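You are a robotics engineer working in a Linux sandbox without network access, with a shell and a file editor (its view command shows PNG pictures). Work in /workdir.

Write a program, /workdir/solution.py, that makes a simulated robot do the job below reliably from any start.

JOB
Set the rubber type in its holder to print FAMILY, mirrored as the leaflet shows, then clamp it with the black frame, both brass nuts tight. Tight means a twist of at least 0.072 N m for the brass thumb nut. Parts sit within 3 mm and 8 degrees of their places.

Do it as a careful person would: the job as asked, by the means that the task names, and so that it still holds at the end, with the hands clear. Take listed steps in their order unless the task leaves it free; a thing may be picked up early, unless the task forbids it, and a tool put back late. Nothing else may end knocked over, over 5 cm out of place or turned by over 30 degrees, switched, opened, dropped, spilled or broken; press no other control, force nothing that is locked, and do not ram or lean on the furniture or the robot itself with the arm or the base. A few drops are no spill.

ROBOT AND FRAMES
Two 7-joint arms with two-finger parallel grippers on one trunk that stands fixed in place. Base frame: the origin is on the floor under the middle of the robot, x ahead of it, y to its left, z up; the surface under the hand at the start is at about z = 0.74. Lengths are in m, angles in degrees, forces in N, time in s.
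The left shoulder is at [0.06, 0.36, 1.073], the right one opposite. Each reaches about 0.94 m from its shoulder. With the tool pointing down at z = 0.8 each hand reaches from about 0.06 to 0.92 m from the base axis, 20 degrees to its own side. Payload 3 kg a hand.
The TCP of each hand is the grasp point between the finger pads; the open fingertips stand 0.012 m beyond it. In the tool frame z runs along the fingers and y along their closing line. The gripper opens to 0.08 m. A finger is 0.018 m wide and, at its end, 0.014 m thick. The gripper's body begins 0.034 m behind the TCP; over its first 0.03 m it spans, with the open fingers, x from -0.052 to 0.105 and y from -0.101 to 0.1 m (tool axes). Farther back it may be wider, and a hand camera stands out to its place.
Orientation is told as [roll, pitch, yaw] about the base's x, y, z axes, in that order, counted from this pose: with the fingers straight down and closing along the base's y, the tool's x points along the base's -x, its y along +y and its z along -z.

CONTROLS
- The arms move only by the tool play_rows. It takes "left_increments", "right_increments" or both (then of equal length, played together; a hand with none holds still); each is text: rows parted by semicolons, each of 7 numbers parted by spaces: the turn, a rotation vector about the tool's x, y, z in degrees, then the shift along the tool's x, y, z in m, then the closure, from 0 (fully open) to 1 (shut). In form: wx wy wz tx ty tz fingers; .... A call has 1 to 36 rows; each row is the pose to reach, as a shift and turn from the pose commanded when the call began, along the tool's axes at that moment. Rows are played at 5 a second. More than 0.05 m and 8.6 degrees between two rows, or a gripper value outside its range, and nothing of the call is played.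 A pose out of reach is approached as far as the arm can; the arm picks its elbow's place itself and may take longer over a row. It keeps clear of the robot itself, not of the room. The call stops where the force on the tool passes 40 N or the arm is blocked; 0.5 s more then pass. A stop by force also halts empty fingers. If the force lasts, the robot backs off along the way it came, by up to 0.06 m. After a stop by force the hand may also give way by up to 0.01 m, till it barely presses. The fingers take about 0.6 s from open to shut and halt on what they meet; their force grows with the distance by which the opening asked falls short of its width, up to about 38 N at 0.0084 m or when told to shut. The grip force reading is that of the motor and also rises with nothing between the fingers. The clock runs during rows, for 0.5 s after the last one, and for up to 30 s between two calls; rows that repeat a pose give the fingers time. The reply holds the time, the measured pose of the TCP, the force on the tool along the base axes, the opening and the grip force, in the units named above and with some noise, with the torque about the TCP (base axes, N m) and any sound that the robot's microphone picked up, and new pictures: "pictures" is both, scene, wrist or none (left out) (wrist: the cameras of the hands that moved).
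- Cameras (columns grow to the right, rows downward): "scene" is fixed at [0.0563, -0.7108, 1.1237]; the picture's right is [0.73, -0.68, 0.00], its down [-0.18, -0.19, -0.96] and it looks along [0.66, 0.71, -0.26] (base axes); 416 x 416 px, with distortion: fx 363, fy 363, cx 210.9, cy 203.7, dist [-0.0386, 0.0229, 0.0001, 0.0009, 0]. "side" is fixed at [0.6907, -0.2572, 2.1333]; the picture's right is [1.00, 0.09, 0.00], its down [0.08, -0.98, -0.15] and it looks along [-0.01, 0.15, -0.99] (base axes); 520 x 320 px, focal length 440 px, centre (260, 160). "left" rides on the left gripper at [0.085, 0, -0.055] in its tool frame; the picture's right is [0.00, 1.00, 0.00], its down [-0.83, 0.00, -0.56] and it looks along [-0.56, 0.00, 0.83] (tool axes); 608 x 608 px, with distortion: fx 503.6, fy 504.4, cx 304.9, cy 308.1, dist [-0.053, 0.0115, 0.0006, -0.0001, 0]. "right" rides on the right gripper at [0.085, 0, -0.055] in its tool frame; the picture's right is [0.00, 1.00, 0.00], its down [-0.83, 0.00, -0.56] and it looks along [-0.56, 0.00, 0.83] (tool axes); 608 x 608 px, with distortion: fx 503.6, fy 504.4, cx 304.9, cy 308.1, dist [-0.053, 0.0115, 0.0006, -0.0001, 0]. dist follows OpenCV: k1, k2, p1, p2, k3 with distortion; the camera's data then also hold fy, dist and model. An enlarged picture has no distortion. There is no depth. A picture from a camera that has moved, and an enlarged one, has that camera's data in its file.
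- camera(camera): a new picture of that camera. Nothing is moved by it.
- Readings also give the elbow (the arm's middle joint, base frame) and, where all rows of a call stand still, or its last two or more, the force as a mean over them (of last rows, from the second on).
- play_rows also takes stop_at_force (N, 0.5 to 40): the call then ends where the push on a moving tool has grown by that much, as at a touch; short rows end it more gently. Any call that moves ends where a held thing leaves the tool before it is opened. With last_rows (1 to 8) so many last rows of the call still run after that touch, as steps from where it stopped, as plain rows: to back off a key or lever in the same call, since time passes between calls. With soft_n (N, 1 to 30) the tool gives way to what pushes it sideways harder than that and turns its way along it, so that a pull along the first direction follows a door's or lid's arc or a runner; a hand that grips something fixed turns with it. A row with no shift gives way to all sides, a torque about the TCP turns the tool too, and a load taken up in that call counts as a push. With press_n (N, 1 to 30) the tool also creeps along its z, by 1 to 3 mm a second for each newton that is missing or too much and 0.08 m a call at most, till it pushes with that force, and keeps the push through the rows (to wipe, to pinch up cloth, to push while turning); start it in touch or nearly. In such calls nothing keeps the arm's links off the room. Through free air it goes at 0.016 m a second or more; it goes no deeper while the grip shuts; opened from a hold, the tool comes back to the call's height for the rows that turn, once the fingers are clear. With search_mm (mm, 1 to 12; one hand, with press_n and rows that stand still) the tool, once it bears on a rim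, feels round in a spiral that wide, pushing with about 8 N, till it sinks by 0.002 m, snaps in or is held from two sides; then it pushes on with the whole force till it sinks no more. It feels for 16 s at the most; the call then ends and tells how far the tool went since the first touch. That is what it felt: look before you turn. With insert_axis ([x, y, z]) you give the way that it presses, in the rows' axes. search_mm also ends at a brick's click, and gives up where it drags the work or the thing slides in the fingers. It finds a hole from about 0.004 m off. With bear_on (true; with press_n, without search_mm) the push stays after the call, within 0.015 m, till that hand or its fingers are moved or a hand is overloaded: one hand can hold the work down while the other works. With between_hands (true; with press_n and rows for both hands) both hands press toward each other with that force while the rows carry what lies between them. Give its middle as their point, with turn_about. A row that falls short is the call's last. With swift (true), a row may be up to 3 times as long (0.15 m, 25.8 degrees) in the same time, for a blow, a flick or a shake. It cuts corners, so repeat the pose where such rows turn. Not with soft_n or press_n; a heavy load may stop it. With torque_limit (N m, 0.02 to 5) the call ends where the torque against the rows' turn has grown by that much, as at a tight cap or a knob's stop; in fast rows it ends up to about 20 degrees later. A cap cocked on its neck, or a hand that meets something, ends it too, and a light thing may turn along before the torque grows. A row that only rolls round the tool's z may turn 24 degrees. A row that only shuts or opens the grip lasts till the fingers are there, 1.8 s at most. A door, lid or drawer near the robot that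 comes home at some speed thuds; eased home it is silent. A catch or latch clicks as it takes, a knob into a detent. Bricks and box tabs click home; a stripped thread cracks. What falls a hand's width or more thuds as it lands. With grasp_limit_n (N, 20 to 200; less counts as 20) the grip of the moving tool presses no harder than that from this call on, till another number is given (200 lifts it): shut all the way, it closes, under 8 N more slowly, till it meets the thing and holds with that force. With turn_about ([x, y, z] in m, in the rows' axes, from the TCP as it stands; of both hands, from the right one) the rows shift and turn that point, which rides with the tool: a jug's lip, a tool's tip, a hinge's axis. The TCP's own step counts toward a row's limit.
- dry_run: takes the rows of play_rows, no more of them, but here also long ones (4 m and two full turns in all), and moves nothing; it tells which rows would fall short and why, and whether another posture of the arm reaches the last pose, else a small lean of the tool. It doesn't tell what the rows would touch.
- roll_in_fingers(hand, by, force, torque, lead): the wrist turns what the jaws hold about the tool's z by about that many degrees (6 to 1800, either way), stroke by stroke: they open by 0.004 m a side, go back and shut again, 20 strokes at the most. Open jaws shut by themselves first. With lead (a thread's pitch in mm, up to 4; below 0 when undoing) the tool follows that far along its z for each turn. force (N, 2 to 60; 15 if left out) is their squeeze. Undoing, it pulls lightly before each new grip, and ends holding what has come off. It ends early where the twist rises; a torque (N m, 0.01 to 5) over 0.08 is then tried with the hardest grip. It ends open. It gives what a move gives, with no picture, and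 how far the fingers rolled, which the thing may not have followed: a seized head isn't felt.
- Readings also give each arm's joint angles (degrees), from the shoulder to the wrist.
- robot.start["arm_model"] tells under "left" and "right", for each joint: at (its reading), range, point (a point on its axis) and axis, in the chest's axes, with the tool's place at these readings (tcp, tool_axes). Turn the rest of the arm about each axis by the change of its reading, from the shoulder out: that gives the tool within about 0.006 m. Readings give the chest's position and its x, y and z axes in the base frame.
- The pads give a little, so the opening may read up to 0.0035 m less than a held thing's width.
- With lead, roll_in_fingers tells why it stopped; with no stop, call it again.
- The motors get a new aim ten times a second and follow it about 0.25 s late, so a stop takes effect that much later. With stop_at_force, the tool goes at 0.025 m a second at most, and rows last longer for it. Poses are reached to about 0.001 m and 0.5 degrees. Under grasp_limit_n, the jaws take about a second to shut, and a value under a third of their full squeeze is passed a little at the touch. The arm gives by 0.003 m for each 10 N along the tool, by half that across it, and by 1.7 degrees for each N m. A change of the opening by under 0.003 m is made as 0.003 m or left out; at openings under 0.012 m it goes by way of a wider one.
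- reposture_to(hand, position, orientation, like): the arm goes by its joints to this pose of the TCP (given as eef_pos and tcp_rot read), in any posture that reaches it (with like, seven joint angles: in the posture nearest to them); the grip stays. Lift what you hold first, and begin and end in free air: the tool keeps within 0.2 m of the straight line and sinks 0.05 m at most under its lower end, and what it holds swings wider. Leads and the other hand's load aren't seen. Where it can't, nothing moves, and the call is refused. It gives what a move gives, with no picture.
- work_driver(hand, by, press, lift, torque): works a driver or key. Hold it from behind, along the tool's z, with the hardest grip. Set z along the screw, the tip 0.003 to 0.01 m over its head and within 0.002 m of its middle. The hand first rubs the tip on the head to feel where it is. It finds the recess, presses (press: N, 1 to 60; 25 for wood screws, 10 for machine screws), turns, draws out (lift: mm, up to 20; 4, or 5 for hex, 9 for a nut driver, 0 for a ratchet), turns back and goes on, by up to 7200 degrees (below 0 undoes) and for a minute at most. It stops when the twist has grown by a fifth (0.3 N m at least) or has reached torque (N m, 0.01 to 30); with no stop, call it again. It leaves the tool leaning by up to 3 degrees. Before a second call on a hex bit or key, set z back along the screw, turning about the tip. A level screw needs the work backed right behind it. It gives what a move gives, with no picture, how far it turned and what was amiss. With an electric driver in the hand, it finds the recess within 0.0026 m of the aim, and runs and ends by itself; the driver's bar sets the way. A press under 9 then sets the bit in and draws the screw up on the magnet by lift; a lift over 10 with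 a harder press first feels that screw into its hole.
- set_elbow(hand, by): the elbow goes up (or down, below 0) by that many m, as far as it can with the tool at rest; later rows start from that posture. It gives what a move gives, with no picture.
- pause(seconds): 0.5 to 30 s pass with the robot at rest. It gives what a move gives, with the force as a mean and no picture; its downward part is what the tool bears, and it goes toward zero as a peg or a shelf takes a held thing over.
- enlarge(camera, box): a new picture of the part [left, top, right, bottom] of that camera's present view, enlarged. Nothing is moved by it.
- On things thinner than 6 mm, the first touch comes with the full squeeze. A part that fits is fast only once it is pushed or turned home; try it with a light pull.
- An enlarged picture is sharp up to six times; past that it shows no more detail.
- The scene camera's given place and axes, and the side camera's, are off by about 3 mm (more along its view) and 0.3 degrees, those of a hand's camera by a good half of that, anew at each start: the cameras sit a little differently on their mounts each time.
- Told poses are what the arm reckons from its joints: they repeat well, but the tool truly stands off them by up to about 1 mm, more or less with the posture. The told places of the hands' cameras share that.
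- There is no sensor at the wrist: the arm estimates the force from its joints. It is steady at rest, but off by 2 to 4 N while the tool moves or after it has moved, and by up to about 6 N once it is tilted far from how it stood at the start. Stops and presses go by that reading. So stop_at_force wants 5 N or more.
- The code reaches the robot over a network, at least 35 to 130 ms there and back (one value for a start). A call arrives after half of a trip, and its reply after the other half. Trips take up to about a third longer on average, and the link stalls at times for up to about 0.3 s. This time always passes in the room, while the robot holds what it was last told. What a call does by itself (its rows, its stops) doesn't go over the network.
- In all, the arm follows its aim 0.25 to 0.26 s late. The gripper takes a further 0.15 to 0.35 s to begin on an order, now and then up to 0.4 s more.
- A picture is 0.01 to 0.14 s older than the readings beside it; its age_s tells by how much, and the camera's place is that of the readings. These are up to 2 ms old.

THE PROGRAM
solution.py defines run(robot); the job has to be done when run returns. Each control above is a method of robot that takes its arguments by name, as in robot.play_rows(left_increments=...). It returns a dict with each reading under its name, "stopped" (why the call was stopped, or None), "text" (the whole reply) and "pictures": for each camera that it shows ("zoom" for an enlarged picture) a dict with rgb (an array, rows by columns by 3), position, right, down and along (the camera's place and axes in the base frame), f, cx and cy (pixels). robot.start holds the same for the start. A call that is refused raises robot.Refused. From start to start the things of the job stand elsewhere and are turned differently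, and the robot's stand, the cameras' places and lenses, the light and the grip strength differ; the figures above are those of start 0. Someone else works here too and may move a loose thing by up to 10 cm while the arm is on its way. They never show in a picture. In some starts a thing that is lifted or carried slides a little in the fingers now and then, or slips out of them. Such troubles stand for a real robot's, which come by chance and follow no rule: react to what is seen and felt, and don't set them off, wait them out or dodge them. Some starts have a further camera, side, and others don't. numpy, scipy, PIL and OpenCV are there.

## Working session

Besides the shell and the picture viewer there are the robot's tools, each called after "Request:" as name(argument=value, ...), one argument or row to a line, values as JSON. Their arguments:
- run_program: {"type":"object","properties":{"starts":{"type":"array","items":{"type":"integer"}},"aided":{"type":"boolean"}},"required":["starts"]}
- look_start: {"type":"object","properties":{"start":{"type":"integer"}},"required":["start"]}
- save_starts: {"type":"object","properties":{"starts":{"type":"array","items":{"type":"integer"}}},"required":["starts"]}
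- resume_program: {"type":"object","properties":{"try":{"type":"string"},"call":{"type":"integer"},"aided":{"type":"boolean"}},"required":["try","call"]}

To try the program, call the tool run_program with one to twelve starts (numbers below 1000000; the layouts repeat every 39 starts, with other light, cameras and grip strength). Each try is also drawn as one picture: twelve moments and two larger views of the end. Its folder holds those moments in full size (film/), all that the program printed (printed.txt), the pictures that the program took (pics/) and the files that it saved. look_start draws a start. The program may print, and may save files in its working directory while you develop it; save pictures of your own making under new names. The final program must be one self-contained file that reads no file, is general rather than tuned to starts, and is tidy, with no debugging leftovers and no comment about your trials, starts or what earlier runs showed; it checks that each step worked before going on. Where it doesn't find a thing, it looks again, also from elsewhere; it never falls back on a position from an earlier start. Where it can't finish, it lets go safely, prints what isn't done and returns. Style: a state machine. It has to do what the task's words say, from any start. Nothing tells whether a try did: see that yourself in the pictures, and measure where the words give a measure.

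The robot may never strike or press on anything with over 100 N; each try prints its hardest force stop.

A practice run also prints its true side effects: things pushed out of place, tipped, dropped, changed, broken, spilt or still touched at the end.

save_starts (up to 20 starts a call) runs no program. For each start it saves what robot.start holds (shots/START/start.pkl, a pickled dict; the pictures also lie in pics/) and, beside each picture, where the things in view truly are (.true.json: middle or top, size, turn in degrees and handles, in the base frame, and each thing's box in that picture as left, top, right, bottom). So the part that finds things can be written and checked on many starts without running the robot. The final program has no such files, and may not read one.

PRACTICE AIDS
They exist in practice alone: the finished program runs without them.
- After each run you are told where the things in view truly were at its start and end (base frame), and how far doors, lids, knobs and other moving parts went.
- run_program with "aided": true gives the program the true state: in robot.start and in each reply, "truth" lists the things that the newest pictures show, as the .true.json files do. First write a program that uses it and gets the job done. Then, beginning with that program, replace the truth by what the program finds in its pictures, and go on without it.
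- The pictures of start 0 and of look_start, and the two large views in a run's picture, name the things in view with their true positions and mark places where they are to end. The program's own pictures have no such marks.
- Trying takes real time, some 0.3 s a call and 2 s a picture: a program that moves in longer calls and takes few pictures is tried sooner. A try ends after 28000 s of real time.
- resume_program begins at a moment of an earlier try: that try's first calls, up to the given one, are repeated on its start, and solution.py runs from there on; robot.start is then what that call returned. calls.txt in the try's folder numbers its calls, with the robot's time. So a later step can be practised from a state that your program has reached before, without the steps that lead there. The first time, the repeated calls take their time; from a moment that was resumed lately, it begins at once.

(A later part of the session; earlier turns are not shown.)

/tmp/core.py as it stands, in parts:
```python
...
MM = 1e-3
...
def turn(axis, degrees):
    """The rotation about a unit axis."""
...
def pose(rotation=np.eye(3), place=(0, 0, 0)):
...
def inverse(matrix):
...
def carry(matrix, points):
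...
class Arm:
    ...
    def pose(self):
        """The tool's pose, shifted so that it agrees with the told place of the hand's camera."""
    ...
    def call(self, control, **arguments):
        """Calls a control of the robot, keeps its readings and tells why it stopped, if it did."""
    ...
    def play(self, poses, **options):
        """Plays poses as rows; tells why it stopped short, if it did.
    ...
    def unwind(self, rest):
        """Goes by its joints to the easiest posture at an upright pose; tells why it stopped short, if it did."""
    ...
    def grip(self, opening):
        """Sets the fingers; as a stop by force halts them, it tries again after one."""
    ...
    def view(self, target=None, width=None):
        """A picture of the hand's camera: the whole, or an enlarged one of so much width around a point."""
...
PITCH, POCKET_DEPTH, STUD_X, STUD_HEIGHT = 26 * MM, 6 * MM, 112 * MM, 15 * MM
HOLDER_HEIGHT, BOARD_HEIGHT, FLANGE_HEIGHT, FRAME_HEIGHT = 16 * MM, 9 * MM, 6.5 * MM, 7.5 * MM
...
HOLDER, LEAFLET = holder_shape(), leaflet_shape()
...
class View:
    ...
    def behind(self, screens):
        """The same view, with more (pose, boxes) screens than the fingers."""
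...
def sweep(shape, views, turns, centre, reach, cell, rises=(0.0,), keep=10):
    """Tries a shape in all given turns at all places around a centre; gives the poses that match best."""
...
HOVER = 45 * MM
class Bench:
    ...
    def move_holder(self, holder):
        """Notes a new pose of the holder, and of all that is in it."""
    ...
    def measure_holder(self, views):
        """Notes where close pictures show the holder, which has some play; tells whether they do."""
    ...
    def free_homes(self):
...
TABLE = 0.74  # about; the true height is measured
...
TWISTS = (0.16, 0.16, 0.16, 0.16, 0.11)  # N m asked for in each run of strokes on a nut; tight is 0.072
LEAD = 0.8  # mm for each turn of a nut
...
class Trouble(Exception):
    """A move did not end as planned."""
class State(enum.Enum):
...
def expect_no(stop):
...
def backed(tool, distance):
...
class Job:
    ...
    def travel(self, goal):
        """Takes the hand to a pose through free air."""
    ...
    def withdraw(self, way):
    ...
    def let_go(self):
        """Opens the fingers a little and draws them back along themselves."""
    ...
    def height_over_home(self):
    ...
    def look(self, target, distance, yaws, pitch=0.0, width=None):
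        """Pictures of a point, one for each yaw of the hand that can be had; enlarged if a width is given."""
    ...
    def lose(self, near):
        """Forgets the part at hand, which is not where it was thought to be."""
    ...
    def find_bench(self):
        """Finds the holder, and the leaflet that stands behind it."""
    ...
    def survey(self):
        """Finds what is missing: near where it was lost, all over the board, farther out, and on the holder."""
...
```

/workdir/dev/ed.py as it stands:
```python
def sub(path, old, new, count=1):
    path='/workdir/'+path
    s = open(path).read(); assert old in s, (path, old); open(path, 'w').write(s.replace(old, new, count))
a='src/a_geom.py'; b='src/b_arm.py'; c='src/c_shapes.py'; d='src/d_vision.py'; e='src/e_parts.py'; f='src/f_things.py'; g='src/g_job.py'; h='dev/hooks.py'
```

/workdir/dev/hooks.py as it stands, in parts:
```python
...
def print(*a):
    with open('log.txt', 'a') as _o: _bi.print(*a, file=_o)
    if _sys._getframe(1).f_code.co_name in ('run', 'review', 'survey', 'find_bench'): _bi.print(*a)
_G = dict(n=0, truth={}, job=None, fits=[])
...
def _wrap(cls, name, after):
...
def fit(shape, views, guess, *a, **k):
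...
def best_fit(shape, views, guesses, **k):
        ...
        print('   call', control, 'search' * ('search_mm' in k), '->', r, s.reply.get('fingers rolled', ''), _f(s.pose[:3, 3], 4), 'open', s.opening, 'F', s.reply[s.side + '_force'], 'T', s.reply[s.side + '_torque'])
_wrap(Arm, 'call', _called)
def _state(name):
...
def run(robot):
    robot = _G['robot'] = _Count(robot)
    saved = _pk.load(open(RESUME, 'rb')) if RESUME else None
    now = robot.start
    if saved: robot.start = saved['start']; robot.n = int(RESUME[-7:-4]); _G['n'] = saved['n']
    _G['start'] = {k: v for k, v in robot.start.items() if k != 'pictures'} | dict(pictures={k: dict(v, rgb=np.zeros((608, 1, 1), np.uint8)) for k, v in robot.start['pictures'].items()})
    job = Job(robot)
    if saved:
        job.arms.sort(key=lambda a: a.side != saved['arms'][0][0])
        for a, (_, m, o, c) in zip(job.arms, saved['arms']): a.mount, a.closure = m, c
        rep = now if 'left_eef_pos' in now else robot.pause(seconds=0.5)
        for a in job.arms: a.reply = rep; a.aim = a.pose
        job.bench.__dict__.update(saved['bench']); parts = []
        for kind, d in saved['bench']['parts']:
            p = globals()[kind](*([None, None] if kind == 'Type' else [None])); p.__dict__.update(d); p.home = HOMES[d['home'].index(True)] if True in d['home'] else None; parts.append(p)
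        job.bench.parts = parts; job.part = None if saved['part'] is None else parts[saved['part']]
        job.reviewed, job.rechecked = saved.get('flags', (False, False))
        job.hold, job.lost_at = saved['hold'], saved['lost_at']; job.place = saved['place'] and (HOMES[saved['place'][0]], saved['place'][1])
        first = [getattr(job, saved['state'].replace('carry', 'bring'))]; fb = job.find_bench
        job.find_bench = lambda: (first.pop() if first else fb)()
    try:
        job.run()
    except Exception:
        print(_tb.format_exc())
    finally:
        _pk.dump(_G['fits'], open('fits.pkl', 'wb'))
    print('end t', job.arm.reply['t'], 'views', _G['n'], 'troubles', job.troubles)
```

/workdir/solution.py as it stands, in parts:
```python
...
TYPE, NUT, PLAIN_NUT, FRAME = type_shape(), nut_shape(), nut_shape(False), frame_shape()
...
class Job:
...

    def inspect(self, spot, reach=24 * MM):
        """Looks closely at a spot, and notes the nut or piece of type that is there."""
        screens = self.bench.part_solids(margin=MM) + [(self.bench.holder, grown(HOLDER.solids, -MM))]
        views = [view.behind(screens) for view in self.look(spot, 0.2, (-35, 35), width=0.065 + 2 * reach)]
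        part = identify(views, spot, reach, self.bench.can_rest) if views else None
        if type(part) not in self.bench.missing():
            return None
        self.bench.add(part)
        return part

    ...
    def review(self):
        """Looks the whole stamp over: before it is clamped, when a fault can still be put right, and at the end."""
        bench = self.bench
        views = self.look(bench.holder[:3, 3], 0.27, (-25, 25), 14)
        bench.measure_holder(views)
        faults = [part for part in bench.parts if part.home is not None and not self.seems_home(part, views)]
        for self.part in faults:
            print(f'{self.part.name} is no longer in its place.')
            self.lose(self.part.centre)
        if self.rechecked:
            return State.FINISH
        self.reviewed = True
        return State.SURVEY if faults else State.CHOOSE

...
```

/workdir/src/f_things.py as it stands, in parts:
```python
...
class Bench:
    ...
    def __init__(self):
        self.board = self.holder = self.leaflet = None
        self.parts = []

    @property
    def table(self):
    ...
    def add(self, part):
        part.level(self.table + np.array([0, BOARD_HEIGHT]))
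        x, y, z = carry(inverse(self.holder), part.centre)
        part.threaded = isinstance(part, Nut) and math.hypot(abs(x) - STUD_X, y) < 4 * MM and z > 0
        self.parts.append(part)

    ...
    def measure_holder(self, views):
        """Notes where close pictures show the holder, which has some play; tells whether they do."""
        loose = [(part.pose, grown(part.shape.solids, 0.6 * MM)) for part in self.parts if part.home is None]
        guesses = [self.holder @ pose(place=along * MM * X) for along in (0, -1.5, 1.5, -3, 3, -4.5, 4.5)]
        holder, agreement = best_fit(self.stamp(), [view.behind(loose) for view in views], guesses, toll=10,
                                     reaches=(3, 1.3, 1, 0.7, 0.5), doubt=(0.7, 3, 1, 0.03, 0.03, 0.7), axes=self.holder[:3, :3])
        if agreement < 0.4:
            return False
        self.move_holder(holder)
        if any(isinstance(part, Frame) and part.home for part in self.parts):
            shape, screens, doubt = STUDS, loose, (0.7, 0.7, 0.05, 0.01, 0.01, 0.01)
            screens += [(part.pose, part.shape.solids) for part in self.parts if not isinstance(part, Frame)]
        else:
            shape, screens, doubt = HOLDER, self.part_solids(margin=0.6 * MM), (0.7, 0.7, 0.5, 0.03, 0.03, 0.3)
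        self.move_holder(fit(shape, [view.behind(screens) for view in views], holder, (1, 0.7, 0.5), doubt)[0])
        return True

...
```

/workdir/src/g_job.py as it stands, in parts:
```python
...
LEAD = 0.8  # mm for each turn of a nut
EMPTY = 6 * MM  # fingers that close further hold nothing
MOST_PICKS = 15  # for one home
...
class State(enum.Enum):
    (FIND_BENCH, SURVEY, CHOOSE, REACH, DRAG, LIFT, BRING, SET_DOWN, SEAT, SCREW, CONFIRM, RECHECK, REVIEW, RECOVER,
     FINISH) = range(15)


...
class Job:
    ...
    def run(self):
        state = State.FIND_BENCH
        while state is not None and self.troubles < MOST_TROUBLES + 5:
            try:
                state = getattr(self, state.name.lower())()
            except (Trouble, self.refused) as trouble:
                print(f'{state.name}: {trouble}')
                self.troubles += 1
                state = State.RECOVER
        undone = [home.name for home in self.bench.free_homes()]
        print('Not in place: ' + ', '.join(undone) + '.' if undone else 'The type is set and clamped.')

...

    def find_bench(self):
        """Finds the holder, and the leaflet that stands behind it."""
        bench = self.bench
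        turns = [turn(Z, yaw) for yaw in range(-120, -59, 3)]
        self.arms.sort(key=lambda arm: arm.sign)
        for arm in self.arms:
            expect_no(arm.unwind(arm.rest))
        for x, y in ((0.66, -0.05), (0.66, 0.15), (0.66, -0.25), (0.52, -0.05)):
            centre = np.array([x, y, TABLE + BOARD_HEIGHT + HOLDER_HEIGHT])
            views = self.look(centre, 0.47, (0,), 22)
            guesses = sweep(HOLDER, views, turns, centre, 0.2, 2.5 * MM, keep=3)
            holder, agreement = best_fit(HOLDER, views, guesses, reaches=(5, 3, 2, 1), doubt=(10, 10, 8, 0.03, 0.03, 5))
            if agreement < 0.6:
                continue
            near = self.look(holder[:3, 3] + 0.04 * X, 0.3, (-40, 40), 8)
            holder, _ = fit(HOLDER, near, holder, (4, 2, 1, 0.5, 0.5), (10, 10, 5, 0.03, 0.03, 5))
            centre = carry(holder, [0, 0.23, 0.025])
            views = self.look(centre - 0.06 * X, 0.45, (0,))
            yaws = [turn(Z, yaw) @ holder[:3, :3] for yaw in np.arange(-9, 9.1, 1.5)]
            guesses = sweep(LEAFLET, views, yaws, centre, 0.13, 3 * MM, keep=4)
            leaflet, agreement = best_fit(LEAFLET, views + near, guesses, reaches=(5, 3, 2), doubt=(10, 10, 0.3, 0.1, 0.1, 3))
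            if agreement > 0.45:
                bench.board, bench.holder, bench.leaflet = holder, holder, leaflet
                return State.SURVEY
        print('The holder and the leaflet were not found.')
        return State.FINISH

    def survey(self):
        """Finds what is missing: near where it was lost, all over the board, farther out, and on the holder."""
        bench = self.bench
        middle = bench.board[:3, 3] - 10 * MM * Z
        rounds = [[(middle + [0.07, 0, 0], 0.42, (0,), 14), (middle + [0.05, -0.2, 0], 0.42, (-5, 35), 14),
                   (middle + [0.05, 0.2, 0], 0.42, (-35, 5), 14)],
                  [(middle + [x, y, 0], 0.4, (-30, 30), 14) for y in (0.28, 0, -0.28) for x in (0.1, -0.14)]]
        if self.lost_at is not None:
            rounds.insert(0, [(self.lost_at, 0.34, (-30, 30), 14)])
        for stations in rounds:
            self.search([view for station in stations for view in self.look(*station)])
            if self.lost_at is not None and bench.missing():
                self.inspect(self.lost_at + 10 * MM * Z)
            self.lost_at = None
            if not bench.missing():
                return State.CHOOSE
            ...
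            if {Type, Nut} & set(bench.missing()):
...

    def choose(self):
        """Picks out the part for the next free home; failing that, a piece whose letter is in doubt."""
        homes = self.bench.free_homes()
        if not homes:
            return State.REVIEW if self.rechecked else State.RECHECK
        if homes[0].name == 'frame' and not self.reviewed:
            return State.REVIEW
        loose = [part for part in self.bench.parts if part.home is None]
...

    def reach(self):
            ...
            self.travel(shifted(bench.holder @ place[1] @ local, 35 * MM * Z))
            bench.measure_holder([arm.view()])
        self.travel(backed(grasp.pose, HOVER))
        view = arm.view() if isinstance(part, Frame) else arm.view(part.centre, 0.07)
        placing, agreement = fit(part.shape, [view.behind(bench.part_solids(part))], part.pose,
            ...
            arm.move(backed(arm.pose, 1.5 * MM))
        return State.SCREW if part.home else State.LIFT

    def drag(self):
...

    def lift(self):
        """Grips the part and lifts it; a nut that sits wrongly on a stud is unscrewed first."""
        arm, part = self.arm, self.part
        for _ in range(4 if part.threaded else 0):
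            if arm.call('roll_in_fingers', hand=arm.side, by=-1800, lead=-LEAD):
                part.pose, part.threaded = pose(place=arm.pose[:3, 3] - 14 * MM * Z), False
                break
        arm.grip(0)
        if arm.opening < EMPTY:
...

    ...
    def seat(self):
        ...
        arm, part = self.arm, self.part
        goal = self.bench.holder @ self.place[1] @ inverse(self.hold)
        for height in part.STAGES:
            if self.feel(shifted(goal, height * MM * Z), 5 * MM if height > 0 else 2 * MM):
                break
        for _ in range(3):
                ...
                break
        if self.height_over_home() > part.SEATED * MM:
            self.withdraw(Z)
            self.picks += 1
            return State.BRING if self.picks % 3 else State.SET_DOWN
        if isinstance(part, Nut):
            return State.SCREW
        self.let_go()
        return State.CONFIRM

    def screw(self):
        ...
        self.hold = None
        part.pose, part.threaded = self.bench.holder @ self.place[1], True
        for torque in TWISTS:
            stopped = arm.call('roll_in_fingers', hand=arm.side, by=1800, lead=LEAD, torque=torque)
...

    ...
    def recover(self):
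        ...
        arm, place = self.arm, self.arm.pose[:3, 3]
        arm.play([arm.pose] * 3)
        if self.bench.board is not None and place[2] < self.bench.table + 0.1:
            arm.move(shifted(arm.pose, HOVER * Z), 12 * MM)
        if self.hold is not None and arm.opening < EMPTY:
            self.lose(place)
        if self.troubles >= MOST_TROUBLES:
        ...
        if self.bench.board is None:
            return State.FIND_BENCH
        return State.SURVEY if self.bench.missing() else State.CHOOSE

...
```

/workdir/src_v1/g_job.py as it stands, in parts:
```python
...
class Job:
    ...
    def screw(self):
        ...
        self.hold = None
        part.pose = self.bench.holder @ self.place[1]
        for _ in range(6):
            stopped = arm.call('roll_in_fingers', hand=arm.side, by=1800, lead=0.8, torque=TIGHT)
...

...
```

```bash
cd /workdir/dev; cat > e40.py <<'EOF'
from ed import *
sub(f, """        self.board = self.holder = self.leaflet = None
        self.parts = []
""", """        self.board = self.holder = self.leaflet = None
        self.holder_in_sight = False
        self.parts = []
""")
sub(f, """        guesses = [self.holder @ pose(place=along * MM * X) for along in (0, -1.5, 1.5, -3, 3, -4.5, 4.5)]
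        holder, agreement = best_fit(self.stamp(), [view.behind(loose) for view in views], guesses, toll=10,
                                     reaches=(3, 1.3, 1, 0.7, 0.5), doubt=(0.7, 3, 1, 0.03, 0.03, 0.7), axes=self.holder[:3, :3])
        if agreement < 0.4:
            return False
        self.move_holder(holder)
        if any(isinstance(part, Frame) and part.home for part in self.parts):
""", """        framed = any(isinstance(part, Frame) and part.home for part in self.parts)
        guesses = [self.holder @ pose(place=along * MM * X) for along in (0, -1.5, 1.5, -3, 3, -4.5, 4.5)]
        holder, agreement = best_fit(self.stamp(), [view.behind(loose) for view in views], guesses, toll=10,
                                     reaches=(3, 1.3, 1, 0.7, 0.5), doubt=(0.7, 3, 0.03 if framed else 1, 0.03, 0.03, 0.7),
                                     axes=self.holder[:3, :3])
        self.holder_in_sight = agreement > 0.4
        if not self.holder_in_sight:
            return False
        self.move_holder(holder)
        if framed:
""")
sub(f, '''        """Notes where close pictures show the holder, which has some play; tells whether they do."""
''', '''        """Notes where close pictures show the holder, which has some play; tells whether they do.

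        The frame can rock on the type, so once it is on, the height is left as it was and the studs give the place.
        """
''')
sub(f, "math.hypot(abs(x) - STUD_X, y) < 4 * MM and z > 0", "math.hypot(abs(x) - STUD_X, y) < 6 * MM and z > 0")
sub(g, """EMPTY = 6 * MM""", """ON_STUD = 10 * MM  # a nut this near its home may have caught the thread, and would take the stamp along if lifted
EMPTY = 6 * MM""")
sub(g, """    (FIND_BENCH, SURVEY, CHOOSE, REACH, DRAG, LIFT, BRING, SET_DOWN, SEAT, SCREW, CONFIRM, RECHECK, REVIEW, RECOVER,
     FINISH) = range(15)""", """    (UNWIND, FIND_HOLDER, FIND_LEAFLET, SURVEY, CHOOSE, REACH, DRAG, LIFT, BRING, SET_DOWN, SEAT, SCREW, CONFIRM,
     RECHECK, REVIEW, RECOVER, FINISH) = range(17)""")
sub(g, "state = State.FIND_BENCH\n        while", "state = State.UNWIND\n        while")
s=open('/workdir/'+g).read()
i=s.index("    def find_bench(self):"); j=s.index("    def survey(self):")
s=s[:i]+'''    def unwind(self):
        """Takes both hands aside, in their easiest postures."""
        self.arms.sort(key=lambda arm: arm.sign)
        for arm in self.arms:
            expect_no(arm.unwind(arm.rest))
        return State.FIND_HOLDER

    def find_holder(self):
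        """Finds the holder with all that is in it: at first, and whenever it is not where it was last seen."""
        bench, stamp = self.bench, self.bench.stamp()
        turns = [turn(Z, yaw) for yaw in range(-120, -59, 3)]
        for x, y in ((0.66, -0.05), (0.66, 0.15), (0.66, -0.25), (0.52, -0.05)):
            centre = np.array([x, y, (TABLE if bench.board is None else bench.table) + BOARD_HEIGHT + HOLDER_HEIGHT])
            views = self.look(centre, 0.47, (0,), 22)
            guesses = sweep(stamp, views, turns, centre, 0.2, 2.5 * MM, keep=3)
            rough, agreement = best_fit(stamp, views, guesses, reaches=(5, 3, 2, 1), doubt=(10, 10, 8, 0.03, 0.03, 5))
            if agreement > 0.6:
                near = self.look(rough[:3, 3] + 0.04 * X, 0.3, (-40, 40), 8)
                bench.move_holder(fit(stamp, near, rough, (4, 2, 1, 0.5, 0.5), (10, 10, 5, 0.03, 0.03, 5))[0])
                bench.holder_in_sight, self.holder_seen_by = True, {}
                return State.FIND_LEAFLET if bench.leaflet is None else State.CHOOSE
        print('The holder was not found.')
        return State.FINISH

    def find_leaflet(self):
        """Finds the leaflet, which stands behind the holder on an easel that the hands must keep clear of."""
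        bench = self.bench
        centre = carry(bench.holder, [0, 0.23, 0.025])
        turns = [turn(Z, yaw) @ bench.holder[:3, :3] for yaw in np.arange(-9, 9.1, 1.5)]
        for yaws in ((0,), (-25, 25)):
            views = self.look(centre - 0.06 * X, 0.45, yaws)
            guesses = sweep(LEAFLET, views, turns, centre, 0.13, 3 * MM, keep=4)
            leaflet, agreement = best_fit(LEAFLET, views, guesses, reaches=(5, 3, 2), doubt=(10, 10, 0.3, 0.1, 0.1, 3))
            if agreement > 0.45:
                bench.board, bench.leaflet = bench.holder, leaflet
                return State.SURVEY
        print('The leaflet was not found.')
        return State.FINISH

'''+s[j:]
open('/workdir/'+g,'w').write(s)
sub(g, """        homes = self.bench.free_homes()
        if not homes:
""", """        homes = self.bench.free_homes()
        if not self.bench.holder_in_sight:
            return State.FIND_HOLDER
        if not homes:
""")
sub(g, """            bench.measure_holder([arm.view()])
        self.travel(backed(grasp.pose, HOVER))
""", """            if not bench.measure_holder([arm.view()]):
                return State.CHOOSE
        self.travel(backed(grasp.pose, HOVER))
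""")
sub(g, """        goal = self.bench.holder @ self.place[1] @ inverse(self.hold)
        for height in part.STAGES:
""", """        goal = self.bench.holder @ self.place[1] @ inverse(self.hold)
        part.threaded = isinstance(part, Nut)
        for height in part.STAGES:
""")
sub(g, """        if self.height_over_home() > part.SEATED * MM:
            self.withdraw(Z)
            self.picks += 1
            return State.BRING if self.picks % 3 else State.SET_DOWN
        if isinstance(part, Nut):
            return State.SCREW
        self.let_go()
""", """        part.threaded &= self.height_over_home() < ON_STUD
        if part.threaded:
            return State.SCREW
        if self.height_over_home() > part.SEATED * MM:
            self.withdraw(Z)
            self.picks += 1
            return State.BRING if self.picks % 3 else State.SET_DOWN
        self.let_go()
""")
sub(g, """        part.pose, part.threaded = self.bench.holder @ self.place[1], True
""", """        part.pose = self.bench.holder @ self.place[1]
""")
sub(g, """        arm.play([arm.pose] * 3)
        if self.bench.board is not None and place[2]""", """        arm.play([arm.pose] * 3)
        if self.part is not None and self.part.threaded:
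            arm.grip(arm.opening + 11 * MM)
        if self.bench.board is not None and place[2]""")
sub(g, """        if self.hold is not None and arm.opening < EMPTY:
            self.lose(place)""", """        if self.hold is not None and (arm.opening < EMPTY or self.part.threaded):
            self.lose(place)""")
sub(g, "return State.FIND_BENCH", "return State.UNWIND")
sub(h, "('run', 'review', 'survey', 'find_bench')", "('run', 'review', 'survey', 'find_holder', 'find_leaflet')")
sub(h, "fb = job.find_bench\n        job.find_bench = ", "fb = job.unwind\n        job.bench.holder_in_sight = True\n        job.unwind = ")
EOF
python e40.py; grep -n "find_bench\|FIND_BENCH" ../src/*.py hooks.py; cat ../build.sh; grep -h "find_bench" ../runs/024_*/log.txt | cut -c1-120
```

```text
#!/bin/bash
# build.sh [dev [resume-file]]
cd /workdir; cat src/[a-z]_*.py > solution.py
if [ "$1" = dev ]; then echo "RESUME = '$2'" >> solution.py; cat dev/hooks.py >> solution.py; fi
python -c "import solution" && wc -l solution.py
== find_bench t0 call0 cpu1
   best find_bench v[1] q0.80 at [0.615,-0.1203,0.7663]
   fit find_bench HOLDER v[2, 3] q0.76 d[0.4,0.8,-1.6] r[0.,0.,-0.1]
   best find_bench v[4, 2, 3] q0.79 at [0.8518,-0.1426,0.7903]
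== find_bench t0 call0 cpu1
   best find_bench v[1] q0.80 at [0.6652,-0.0202,0.7662]
   fit find_bench HOLDER v[2, 3] q0.80 d[1.1,0.2,-1.8] r[0.,0.,-0.1]
   best find_bench v[4, 2, 3] q0.79 at [0.9066,-0.0086,0.79]
== find_bench t0 call0 cpu1
   best find_bench v[1] q0.81 at [0.663,0.0301,0.7646]
   fit find_bench HOLDER v[2, 3] q0.80 d[0.6,0.1,0.1] r[0.,0.,-0.1]
   best find_bench v[4, 2, 3] q0.82 at [0.8982,0.0317,0.7903]
== find_bench t0 call0 cpu1
   best find_bench v[1] q0.81 at [0.6133,-0.1192,0.7659]
   fit find_bench HOLDER v[2, 3] q0.73 d[0.5,0.5,-1.4] r[0.,0.,0.]
   best find_bench v[4, 2, 3] q0.80 at [0.8472,-0.1356,0.7901]
== find_bench t0 call0 cpu1
   best find_bench v[1] q0.80 at [0.6655,0.0304,0.7655]
   fit find_bench HOLDER v[2, 3] q0.78 d[0.,-0.7,-0.9] r[0.,0.,0.1]
   best find_bench v[4, 2, 3] q0.81 at [0.888,0.0541,0.7902]
== find_bench t0 call0 cpu1
   best find_bench v[1] q0.77 at [0.7152,-0.0208,0.7664]
   fit find_bench HOLDER v[2, 3] q0.74 d[0.6,0.1,-1.7] r[0.,0.,0.]
   best find_bench v[4, 2, 3] q0.75 at [0.9555,-0.0427,0.7904]
== find_bench t0 call0 cpu1
   best find_bench v[1] q0.81 at [0.6133,-0.0189,0.7655]
   fit find_bench HOLDER v[2, 3] q0.76 d[0.2,0.2,-0.9] r[0.,0.,0.]
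   best find_bench v[4, 2, 3] q0.79 at [0.8478,-0.0096,0.7902]
== find_bench t0 call0 cpu1
   best find_bench v[1] q0.77 at [0.663,-0.0713,0.7664]
   fit find_bench HOLDER v[2, 3] q0.76 d[0.9,0.4,-1.9] r[0.,0.,0.]
   best find_bench v[4, 2, 3] q0.77 at [0.8779,-0.0564,0.7901]
```

```bash
cd /workdir/dev; cat > e41.py <<'EOF'
from ed import *
sub(g, """        bench, stamp = self.bench, self.bench.stamp()
""", """        bench, stamp = self.bench, self.bench.stamp()
        if bench.board is not None and bench.measure_holder(self.look_at_stamp()):
            return State.CHOOSE
""")
sub(g, """        views = self.look(bench.holder[:3, 3], 0.27, (-25, 25), 14)
""", """        views = self.look_at_stamp()
""")
sub(g, """    def inspect(self, spot""", """    def look_at_stamp(self):
        return self.look(self.bench.holder[:3, 3], 0.27, (-25, 25), 14)

    def inspect(self, spot""")
sub(g, """            arm.grip(arm.opening + 11 * MM)
        if self.bench.board""", """            arm.grip(3 * NUT.radius)
        if self.bench.board""")
sub(h, """        job.unwind = """, """        exec(TWEAK)
        job.unwind = """)
EOF
python e41.py; cd ..; cat > build.sh <<'EOF'
#!/bin/bash
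# build.sh [dev [resume-file [tweak]]]
cd /workdir; cat src/[a-z]_*.py > solution.py
if [ "$1" = dev ]; then echo "RESUME = '$2'" >> solution.py; echo "TWEAK = '''$3'''" >> solution.py; cat dev/hooks.py >> solution.py; fi
python -c "import solution" && wc -l solution.py
EOF
grep -h 'best measure_holder' runs/024_*/log.txt | grep -v start58 | sed 's/.* q\([0-9.]*\) .*/\1/' | sort | head -12 | tr '\n' ' '; ./build.sh dev /workdir/runs/024_start58/s284.pkl; grep -n "^==" runs/024_start62/log.txt | tail -22
```

```text
0.62 0.63 0.64 0.65 0.65 0.66 0.66 0.66 0.66 0.66 0.66 0.67 1809 solution.py
260:== choose t478 call223 cpu96
261:== reach t478 call223 cpu96
266:== lift t485 call227 cpu96
267:== bring t489 call229 cpu96
272:== seat t493 call231 cpu97
277:== screw t498 call235 cpu97
281:== confirm t667 call239 cpu97
286:== choose t667 call240 cpu97
287:== reach t667 call240 cpu97
293:== lift t676 call244 cpu98
294:== bring t679 call246 cpu98
299:== seat t685 call248 cpu98
304:== screw t690 call252 cpu98
308:== confirm t850 call256 cpu99
313:== choose t850 call257 cpu99
314:== recheck t850 call257 cpu99
315:== reach t850 call257 cpu99
320:== screw t859 call261 cpu99
322:== confirm t881 call263 cpu99
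327:== choose t881 call264 cpu100
328:== review t881 call264 cpu100
340:== finish t888 call268 cpu101
```

Request:
resume_program(
  try="024_start58",
  call=284,
)

```text
start 58: the program ran to its end; ended at 947 s after 25 calls; force stops 0; side effects: none; picture: runs/025_start58/film.png
truly, at the start (base frame, m): rubber type f middle [0.768, 0.256, 0.765], turned 31.0 degrees; rubber type a middle [0.584, -0.12, 0.765], turned 153.0 degrees; rubber type m middle [0.637, 0.377, 0.751], turned -114.0 degrees; rubber type i middle [0.845, -0.193, 0.756], turned -155.0 degrees; rubber type l middle [0.643, 0.283, 0.765], turned -170.0 degrees; rubber type y middle [0.814, -0.143, 0.765], turned -69.0 degrees; black clamp frame middle [0.77, 0.03, 0.753], turned -90.0 degrees; brass thumb nut middle [0.821, 0.244, 0.751], turned -104.0 degrees; brass thumb nut middle [0.653, -0.298, 0.745], turned 74.0 degrees; metal type holder middle [0.665, 0.03, 0.764], turned -90.0 degrees; rubber type board middle [0.69, 0.03, 0.748], turned -90.0 degrees; foam sticker f middle [0.64, -0.473, 0.754], turned -90.0 degrees; foam sticker p middle [0.718, -0.473, 0.754], turned -90.0 degrees
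truly, at the end (base frame, m): rubber type f middle [0.664, -0.034, 0.774], turned -90.0 degrees; rubber type a middle [0.664, -0.008, 0.774], turned -90.0 degrees; rubber type m middle [0.664, 0.018, 0.774], turned -90.0 degrees; rubber type i middle [0.665, 0.044, 0.774], turned -90.0 degrees; rubber type l middle [0.665, 0.07, 0.774], turned -90.0 degrees; rubber type y middle [0.665, 0.096, 0.774], turned -90.0 degrees; black clamp frame middle [0.665, 0.03, 0.769], turned -90.0 degrees; brass thumb nut middle [0.665, 0.143, 0.778], turned -59.0 degrees; brass thumb nut middle [0.664, -0.081, 0.778], turned 169.0 degrees; foam sticker o middle [0.64, -0.605, 0.754], turned -90.0 degrees; red foam heart middle [0.637, -0.539, 0.754], turned -90.0 degrees; foam sticker n middle [0.718, -0.605, 0.754], turned -90.0 degrees; foam sticker c middle [0.718, -0.539, 0.754], turned -90.0 degrees; foam sticker f middle [0.64, -0.473, 0.754], turned -90.0 degrees; foam sticker p middle [0.718, -0.473, 0.754], turned -90.0 degrees; blue foam flower middle [0.796, -0.605, 0.755], turned -90.0 degrees
The type is set and clamped.
end t 946.8 views 83 troubles 0
```

```bash
cd /workdir; sed -n 1,1p runs/024_start62/calls.txt; python - <<'EOF'
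s=open('/workdir/dev/hooks.py').read()
s=s.replace("""_wrap(Arm, 'call', _called)""","""    if control == 'roll_in_fingers' and k['by'] < 0: print('      TEXT', s.reply['text'][:700])
_wrap(Arm, 'call', _called)""")
open('/workdir/dev/hooks.py','w').write(s)
EOF
./build.sh dev /workdir/runs/024_start62/s256.pkl "job.part.home=None; job.part.threaded=True; job.part.pose=job.bench.holder@job.place[1]; first=[job.choose]"
```

```text
1 2.1 s reposture_to
1810 solution.py
```

Request:
resume_program(
  try="024_start62",
  call=256,
)

```text
start 62: the program ran to its end; ended at 883 s after 13 calls; force stops 0; side effects: none; picture: runs/026_start62/film.png
truly, at the start (base frame, m): rubber type f middle [0.726, 0.195, 0.765], turned -33.0 degrees; rubber type a middle [0.627, -0.349, 0.76], turned -27.0 degrees; rubber type m middle [0.563, 0.178, 0.765], turned -88.0 degrees; rubber type i middle [0.796, -0.21, 0.751], turned 12.0 degrees; rubber type l middle [0.581, 0.272, 0.765], turned -169.0 degrees; rubber type y middle [0.698, -0.195, 0.765], turned -102.0 degrees; black clamp frame middle [0.744, -0.007, 0.753], turned 75.0 degrees; brass thumb nut middle [0.625, 0.166, 0.754], turned 151.0 degrees; brass thumb nut middle [0.583, -0.243, 0.754], turned 104.0 degrees; metal type holder middle [0.615, -0.02, 0.764], turned -90.0 degrees; rubber type board middle [0.64, -0.02, 0.748], turned -90.0 degrees; word stamp leaflet middle [0.915, -0.012, 0.873], turned -91.0 degrees
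truly, at the end (base frame, m): rubber type f middle [0.615, -0.086, 0.774], turned -90.0 degrees; rubber type a middle [0.615, -0.059, 0.774], turned -90.0 degrees; rubber type m middle [0.616, -0.034, 0.774], turned -90.0 degrees; rubber type i middle [0.615, -0.008, 0.774], turned -91.0 degrees; rubber type l middle [0.615, 0.018, 0.774], turned -90.0 degrees; rubber type y middle [0.616, 0.044, 0.774], turned -90.0 degrees; black clamp frame middle [0.615, -0.021, 0.769], turned 90.0 degrees; brass thumb nut middle [0.615, 0.091, 0.778], turned -11.0 degrees; brass thumb nut middle [0.615, -0.133, 0.778], turned -151.0 degrees; foam sticker o middle [0.59, -0.655, 0.754], turned -90.0 degrees; red foam heart middle [0.587, -0.589, 0.754], turned -90.0 degrees; foam sticker n middle [0.668, -0.655, 0.754], turned -90.0 degrees; foam sticker c middle [0.668, -0.589, 0.754], turned -90.0 degrees; foam sticker f middle [0.59, -0.523, 0.754], turned -90.0 degrees; foam sticker p middle [0.668, -0.523, 0.754], turned -90.0 degrees; blue foam flower middle [0.746, -0.655, 0.755], turned -90.0 degrees
The type is set and clamped.
end t 882.7 views 73 troubles 0
```

```bash
cd /workdir; cut -c1-900 runs/026_start62/log.txt | head -70
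```

```text
== confirm t850 call256 cpu1
   best measure_holder v[69] q0.85 at [0.6139,-0.0192,0.7642]
   fit measure_holder STUDS v[69] q0.00 d[0.,0.,0.] r[0.,0.,0.]
   fit is_home NUT v[69] q0.92 d[0.,-0.2,0.] r[0.1,-0.4,0.7]
nut is in its place.
== choose t850 call257 cpu2
== recheck t850 call257 cpu2
== reach t850 call257 cpu2
  grasp nut [0.6136,-0.1312,0.7783] tilt0 yaw30 -> right c7.5 [0.6136,-0.1312,0.7863] y105 p0 r0 w31
   DRIFT [0.5,-0.4,-0.3]
   fit reach NUT v[70] q0.93 d[-0.3,-0.4,0.] r[0.,0.,0.2]
   feel False err[-0.3,0.2,0.4] rot[-0.22,-0.06,-0.21] F[0.8, 0.2, 0.1]
   feel False err[0.3,0.4,0.2] rot[-0.13,-0.03,-0.21] F[0.9, -0.2, -0.6]
== screw t856 call261 cpu2
   call roll_in_fingers  -> the twist at the wrist rose to the torque asked for 2.0 [0.6134,-0.1311,0.7867] open 0.033 F [1.6, 0.4, -0.1] T [-0.03, 0.17, 0.06]
== confirm t870 call263 cpu2
   best measure_holder v[71] q0.71 at [0.614,-0.0195,0.7642]
   fit measure_holder STUDS v[71] q0.00 d[0.,0.,0.] r[0.,0.,0.]
   fit is_home NUT v[71] q0.93 d[-0.1,-0.2,0.3] r[0.8,-0.1,-0.1]
nut is in its place.
== choose t870 call264 cpu3
== review t870 call264 cpu3
   best measure_holder v[72, 73] q0.66 at [0.6138,-0.0194,0.7642]
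   fit measure_holder STUDS v[72, 73] q0.00 d[0.,0.,0.] r[0.,0.,0.]
   fit is_home FRAME v[72, 73] q0.86 d[0.,0.,-0.1] r[0.1,1.,0.1]
   fit is_home A v[72, 73] q0.73 d[0.1,0.,0.1] r[-1.5,-0.2,-1.3]
   fit is_home M v[72, 73] q0.71 d[0.2,0.1,0.1] r[-0.1,0.,0.3]
   fit is_home L v[72, 73] q0.70 d[0.,-0.2,0.1] r[-0.5,-0.3,1.4]
   fit is_home Y v[72, 73] q0.70 d[0.5,0.2,0.] r[0.1,-0.3,0.2]
   fit is_home F v[72, 73] q0.71 d[0.1,-0.8,0.] r[-0.8,-0.4,0.1]
   fit is_home NUT v[72, 73] q0.84 d[-0.3,0.2,0.] r[-0.6,-1.,-0.4]
   fit is_home NUT v[72, 73] q0.85 d[-0.2,-0.4,0.] r[0.4,-0.9,0.2]
   fit is_home I v[72, 73] q0.70 d[0.,-0.3,0.1] r[-0.7,-0.1,-0.2]
== finish t877 call268 cpu4
The type is set and clamped.
end t 882.7 views 73 troubles 0
```

```bash
cd /workdir; ./build.sh dev /workdir/runs/024_start62/s256.pkl "job.part.home=None; job.part.threaded=True; job.part.pose=job.bench.holder@job.place[1]; first[:]=[job.choose]"; ls runs | tail -3
```

```text
1810 solution.py
024_start77
025_start58
026_start62
```

Request:
resume_program(
  try="024_start62",
  call=256,
)

```text
start 62: the program ran to its end; ended at 1246 s after 32 calls; force stops 0; side effects: none; picture: runs/027_start62/film.png
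truly, at the start (base frame, m): rubber type f middle [0.726, 0.195, 0.765], turned -33.0 degrees; rubber type a middle [0.627, -0.349, 0.76], turned -27.0 degrees; rubber type m middle [0.563, 0.178, 0.765], turned -88.0 degrees; rubber type i middle [0.796, -0.21, 0.751], turned 12.0 degrees; rubber type l middle [0.581, 0.272, 0.765], turned -169.0 degrees; rubber type y middle [0.698, -0.195, 0.765], turned -102.0 degrees; black clamp frame middle [0.744, -0.007, 0.753], turned 75.0 degrees; brass thumb nut middle [0.625, 0.166, 0.754], turned 151.0 degrees; brass thumb nut middle [0.583, -0.243, 0.754], turned 104.0 degrees; metal type holder middle [0.615, -0.02, 0.764], turned -90.0 degrees; rubber type board middle [0.64, -0.02, 0.748], turned -90.0 degrees; word stamp leaflet middle [0.915, -0.012, 0.873], turned -91.0 degrees
truly, at the end (base frame, m): rubber type f middle [0.615, -0.086, 0.774], turned -90.0 degrees; rubber type a middle [0.615, -0.059, 0.774], turned -90.0 degrees; rubber type m middle [0.615, -0.034, 0.774], turned -90.0 degrees; rubber type i middle [0.615, -0.008, 0.774], turned -91.0 degrees; rubber type l middle [0.615, 0.018, 0.774], turned -89.0 degrees; rubber type y middle [0.615, 0.044, 0.774], turned -90.0 degrees; black clamp frame middle [0.615, -0.021, 0.769], turned 90.0 degrees; brass thumb nut middle [0.615, 0.091, 0.778], turned -93.0 degrees; brass thumb nut middle [0.615, -0.133, 0.778], turned -152.0 degrees; foam sticker o middle [0.59, -0.655, 0.754], turned -90.0 degrees; red foam heart middle [0.587, -0.589, 0.754], turned -90.0 degrees; foam sticker n middle [0.668, -0.655, 0.754], turned -90.0 degrees; foam sticker c middle [0.668, -0.589, 0.754], turned -90.0 degrees; foam sticker f middle [0.59, -0.523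, 0.754], turned -90.0 degrees; foam sticker p middle [0.668, -0.523, 0.754], turned -90.0 degrees; blue foam flower middle [0.746, -0.655, 0.755], turned -90.0 degrees
The type is set and clamped.
end t 1245.8 views 75 troubles 0
```

```bash
cd /workdir; cut -c1-900 runs/$(ls runs | tail -1)/log.txt | head -70
```

```text
== choose t850 call256 cpu1
== reach t850 call256 cpu1
  grasp nut [0.6135,0.0925,0.7781] tilt0 yaw30 -> right c2.5 [0.6135,0.0925,0.7861] y110 p0 r0 w31
   DRIFT [0.2,-0.5,0.4]
   fit reach NUT v[69] q0.91 d[0.5,0.,0.] r[0.,0.,-0.1]
   feel False err[0.2,0.,0.5] rot[0.01,0.21,0.02] F[0.7, 0.1, -0.9]
   feel False err[-0.1,-0.1,0.1] rot[0.01,0.21,0.02] F[1.2, 0.9, 1.0]
== lift t856 call260 cpu1
   call roll_in_fingers  -> None -860.0 [0.6127,0.0929,0.7887] open 0.0328 F [0.1, 0.6, -0.7] T [-0.18, 0.01, 0.12]
      TEXT t: 920.3
left_eef_pos: [0.5802, 0.6398, 0.93]
left_tcp_rot: [0.2, 0.1, -0.2]
left_force: [-1.4, 1.0, 0.9]
left_mean force: [-1.29, 1.01, 0.85]
left_torque: [-0.04, -0.17, -0.15]
left_opening: 0.035
left_gripper_force: 0.1
left_joint angles: [-26.5, 17.3, -1.8, 117.7, 0.5, 45.0, -28.8]
left_elbow: [0.2131, 0.439, 1.3499]
right_eef_pos: [0.6132, 0.0916, 0.7885]
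right_tcp_rot: [0.1, 0.3, -110.0]
right_force: [0.1, 0.6, -0.7]
right_mean force: [0.1, 0.63, -0.69]
right_torque: [-0.18, 0.01, 0.12]
right_opening: 0.0328
right_gripper_force: 0.1
right_joint angles: [8.6, 60.5, 40.5, 82.3, -44.5, 53.6, -188.6]
right_elbow: [0.3549, -0.2619, 1.1741]
chest position: [0.0001, -0.0, 1.0731]
chest axes: [
   call roll_in_fingers  -> None -900.0 [0.6127,0.0927,0.7908] open 0.0318 F [1.3, 1.3, -0.6] T [-0.14, 0.01, -0.02]
      TEXT t: 993.1
left_eef_pos: [0.5802, 0.6398, 0.93]
left_tcp_rot: [0.2, 0.1, -0.2]
left_force: [-1.8, 0.9, 1.4]
left_mean force: [-1.72, 0.91, 1.38]
left_torque: [-0.19, -0.17, -0.1]
left_opening: 0.035
left_gripper_force: 0.1
left_joint angles: [-26.5, 17.3, -1.8, 117.7, 0.5, 45.0, -28.8]
left_elbow: [0.2131, 0.439, 1.3499]
right_eef_pos: [0.6132, 0.0914, 0.7906]
right_tcp_rot: [-0.3, -0.1, -110.0]
right_force: [1.3, 1.3, -0.6]
right_mean force: [1.27, 1.3, -0.61]
right_torque: [-0.14, 0.01, -0.02]
right_opening: 0.0318
right_gripper_force: 0.0
right_joint angles: [8.6, 60.5, 40.6, 81.9, -43.9, 54.4, -189.0]
right_elbow: [0.3539, -0.2609, 1.1739]
chest position: [0.0001, -0.0, 1.0731]
chest axes:
   call roll_in_fingers  -> it has come off its thread and is still held -540.0 [0.6132,0.0928,0.7964] open 0.02 F [0.7, -0.3, -1.7] T [-0.01, 0.16, 0.04]
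      TEXT t: 1036.7
left_eef_pos: [0.5802, 0.6398, 0.93]
left_tcp_rot: [0.2, 0.1, -0.2]
left_force: [-1.4, 1.5, 1.0]
left_torque: [-0.11, -0.15, 0.1]
left_opening: 0.035
left_gripper_force: 0.1
left_joint angles: [-26.4, 17.3, -1.9, 117.7, 0.5, 45.0, -28.8]
left_elbow: [0.2131, 0.439, 1.3499]
right_eef_pos: [0.6137, 0.0915, 0.7962]
right_tcp_rot: [0.1, -0.5, -110.0]
right_force: [0.7, -0.3, -1.7]
right_torque: [-0.01, 0.16, 0.04]
right_opening: 0.02
right_gripper_force: 19.3
right_joint angles: [9.0, 59.8, 40.3, 81.7, -43.5, 55.1, -189.1]
right_elbow: [0.353, -0.26, 1.1781]
```

```bash
cd /workdir/dev; cat > e42.py <<'EOF'
from ed import *
sub(g, """(UNWIND, FIND_HOLDER, FIND_LEAFLET, SURVEY, CHOOSE, REACH, DRAG, LIFT, BRING, SET_DOWN, SEAT, SCREW, CONFIRM,
     RECHECK, REVIEW, RECOVER, FINISH) = range(17)""", """(UNWIND, FIND_HOLDER, FIND_LEAFLET, SURVEY, CHOOSE, REACH, DRAG, UNSCREW, LIFT, BRING, SET_DOWN, SEAT, SCREW,
     CONFIRM, RECHECK, REVIEW, RECOVER, FINISH) = range(18)""")
sub(g, """        return State.SCREW if part.home else State.LIFT
""", """        if part.threaded:
            return State.SCREW if part.home else State.UNSCREW
        return State.LIFT
""")
sub(g, '''    def lift(self):
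        """Grips the part and lifts it; a nut that sits wrongly on a stud is unscrewed first."""
        arm, part = self.arm, self.part
        for _ in range(4 if part.threaded else 0):
            if arm.call('roll_in_fingers', hand=arm.side, by=-1800, lead=-LEAD):
                part.pose, part.threaded = pose(place=arm.pose[:3, 3] - 14 * MM * Z), False
                break
''', '''    def unscrew(self):
        """Frees a nut that sits wrongly on a stud."""
        arm, part = self.arm, self.part
        for _ in TWISTS:
            stopped = arm.call('roll_in_fingers', hand=arm.side, by=-1800, lead=-LEAD)
            if stopped:
                break
        if not stopped or 'come off' not in stopped:
            raise Trouble(stopped or 'the nut does not come off')
        part.pose, part.threaded = pose(place=arm.pose[:3, 3] - 14 * MM * Z), False
        return State.LIFT

    def lift(self):
        """Grips the part and lifts it."""
        arm, part = self.arm, self.part
''')
sub(h, """    if control == 'roll_in_fingers' and k['by'] < 0: print('      TEXT', s.reply['text'][:700])\n""", "")
EOF
python e42.py; cd ..; ./build.sh dev /workdir/runs/024_start62/s240.pkl "job.bench.move_holder(shifted(job.bench.holder @ pose(turn(Z, 10)), [0.03, -0.06, 0])); job.holder_seen_by={}"
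```

```text
1819 solution.py
```

Request:
resume_program(
  try="024_start62",
  call=240,
)

```text
start 62: the program ran to its end; ended at 933 s after 57 calls; force stops 0; side effects: none; picture: runs/028_start62/film.png
truly, at the start (base frame, m): rubber type f middle [0.726, 0.195, 0.765], turned -33.0 degrees; rubber type a middle [0.627, -0.349, 0.76], turned -27.0 degrees; rubber type m middle [0.563, 0.178, 0.765], turned -88.0 degrees; rubber type i middle [0.796, -0.21, 0.751], turned 12.0 degrees; rubber type l middle [0.581, 0.272, 0.765], turned -169.0 degrees; rubber type y middle [0.698, -0.195, 0.765], turned -102.0 degrees; black clamp frame middle [0.744, -0.007, 0.753], turned 75.0 degrees; brass thumb nut middle [0.625, 0.166, 0.754], turned 151.0 degrees; brass thumb nut middle [0.583, -0.243, 0.754], turned 104.0 degrees; metal type holder middle [0.615, -0.02, 0.764], turned -90.0 degrees; rubber type board middle [0.64, -0.02, 0.748], turned -90.0 degrees; word stamp leaflet middle [0.915, -0.012, 0.873], turned -91.0 degrees
truly, at the end (base frame, m): rubber type f middle [0.615, -0.086, 0.774], turned -90.0 degrees; rubber type a middle [0.615, -0.059, 0.774], turned -90.0 degrees; rubber type m middle [0.615, -0.034, 0.774], turned -90.0 degrees; rubber type i middle [0.615, -0.008, 0.774], turned -91.0 degrees; rubber type l middle [0.615, 0.018, 0.774], turned -89.0 degrees; rubber type y middle [0.615, 0.044, 0.774], turned -90.0 degrees; black clamp frame middle [0.615, -0.021, 0.769], turned 90.0 degrees; brass thumb nut middle [0.615, 0.091, 0.778], turned -95.0 degrees; brass thumb nut middle [0.615, -0.133, 0.778], turned -152.0 degrees; foam sticker o middle [0.59, -0.655, 0.754], turned -90.0 degrees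; red foam heart middle [0.587, -0.589, 0.754], turned -90.0 degrees; foam sticker n middle [0.668, -0.655, 0.754], turned -90.0 degrees; foam sticker c middle [0.668, -0.589, 0.754], turned -90.0 degrees; foam sticker f middle [0.59, -0.523, 0.754], turned -90.0 degrees; foam sticker p middle [0.668, -0.523, 0.754], turned -90.0 degrees; blue foam flower middle [0.746, -0.655, 0.755], turned -90.0 degrees
The type is set and clamped.
end t 932.6 views 83 troubles 0
```

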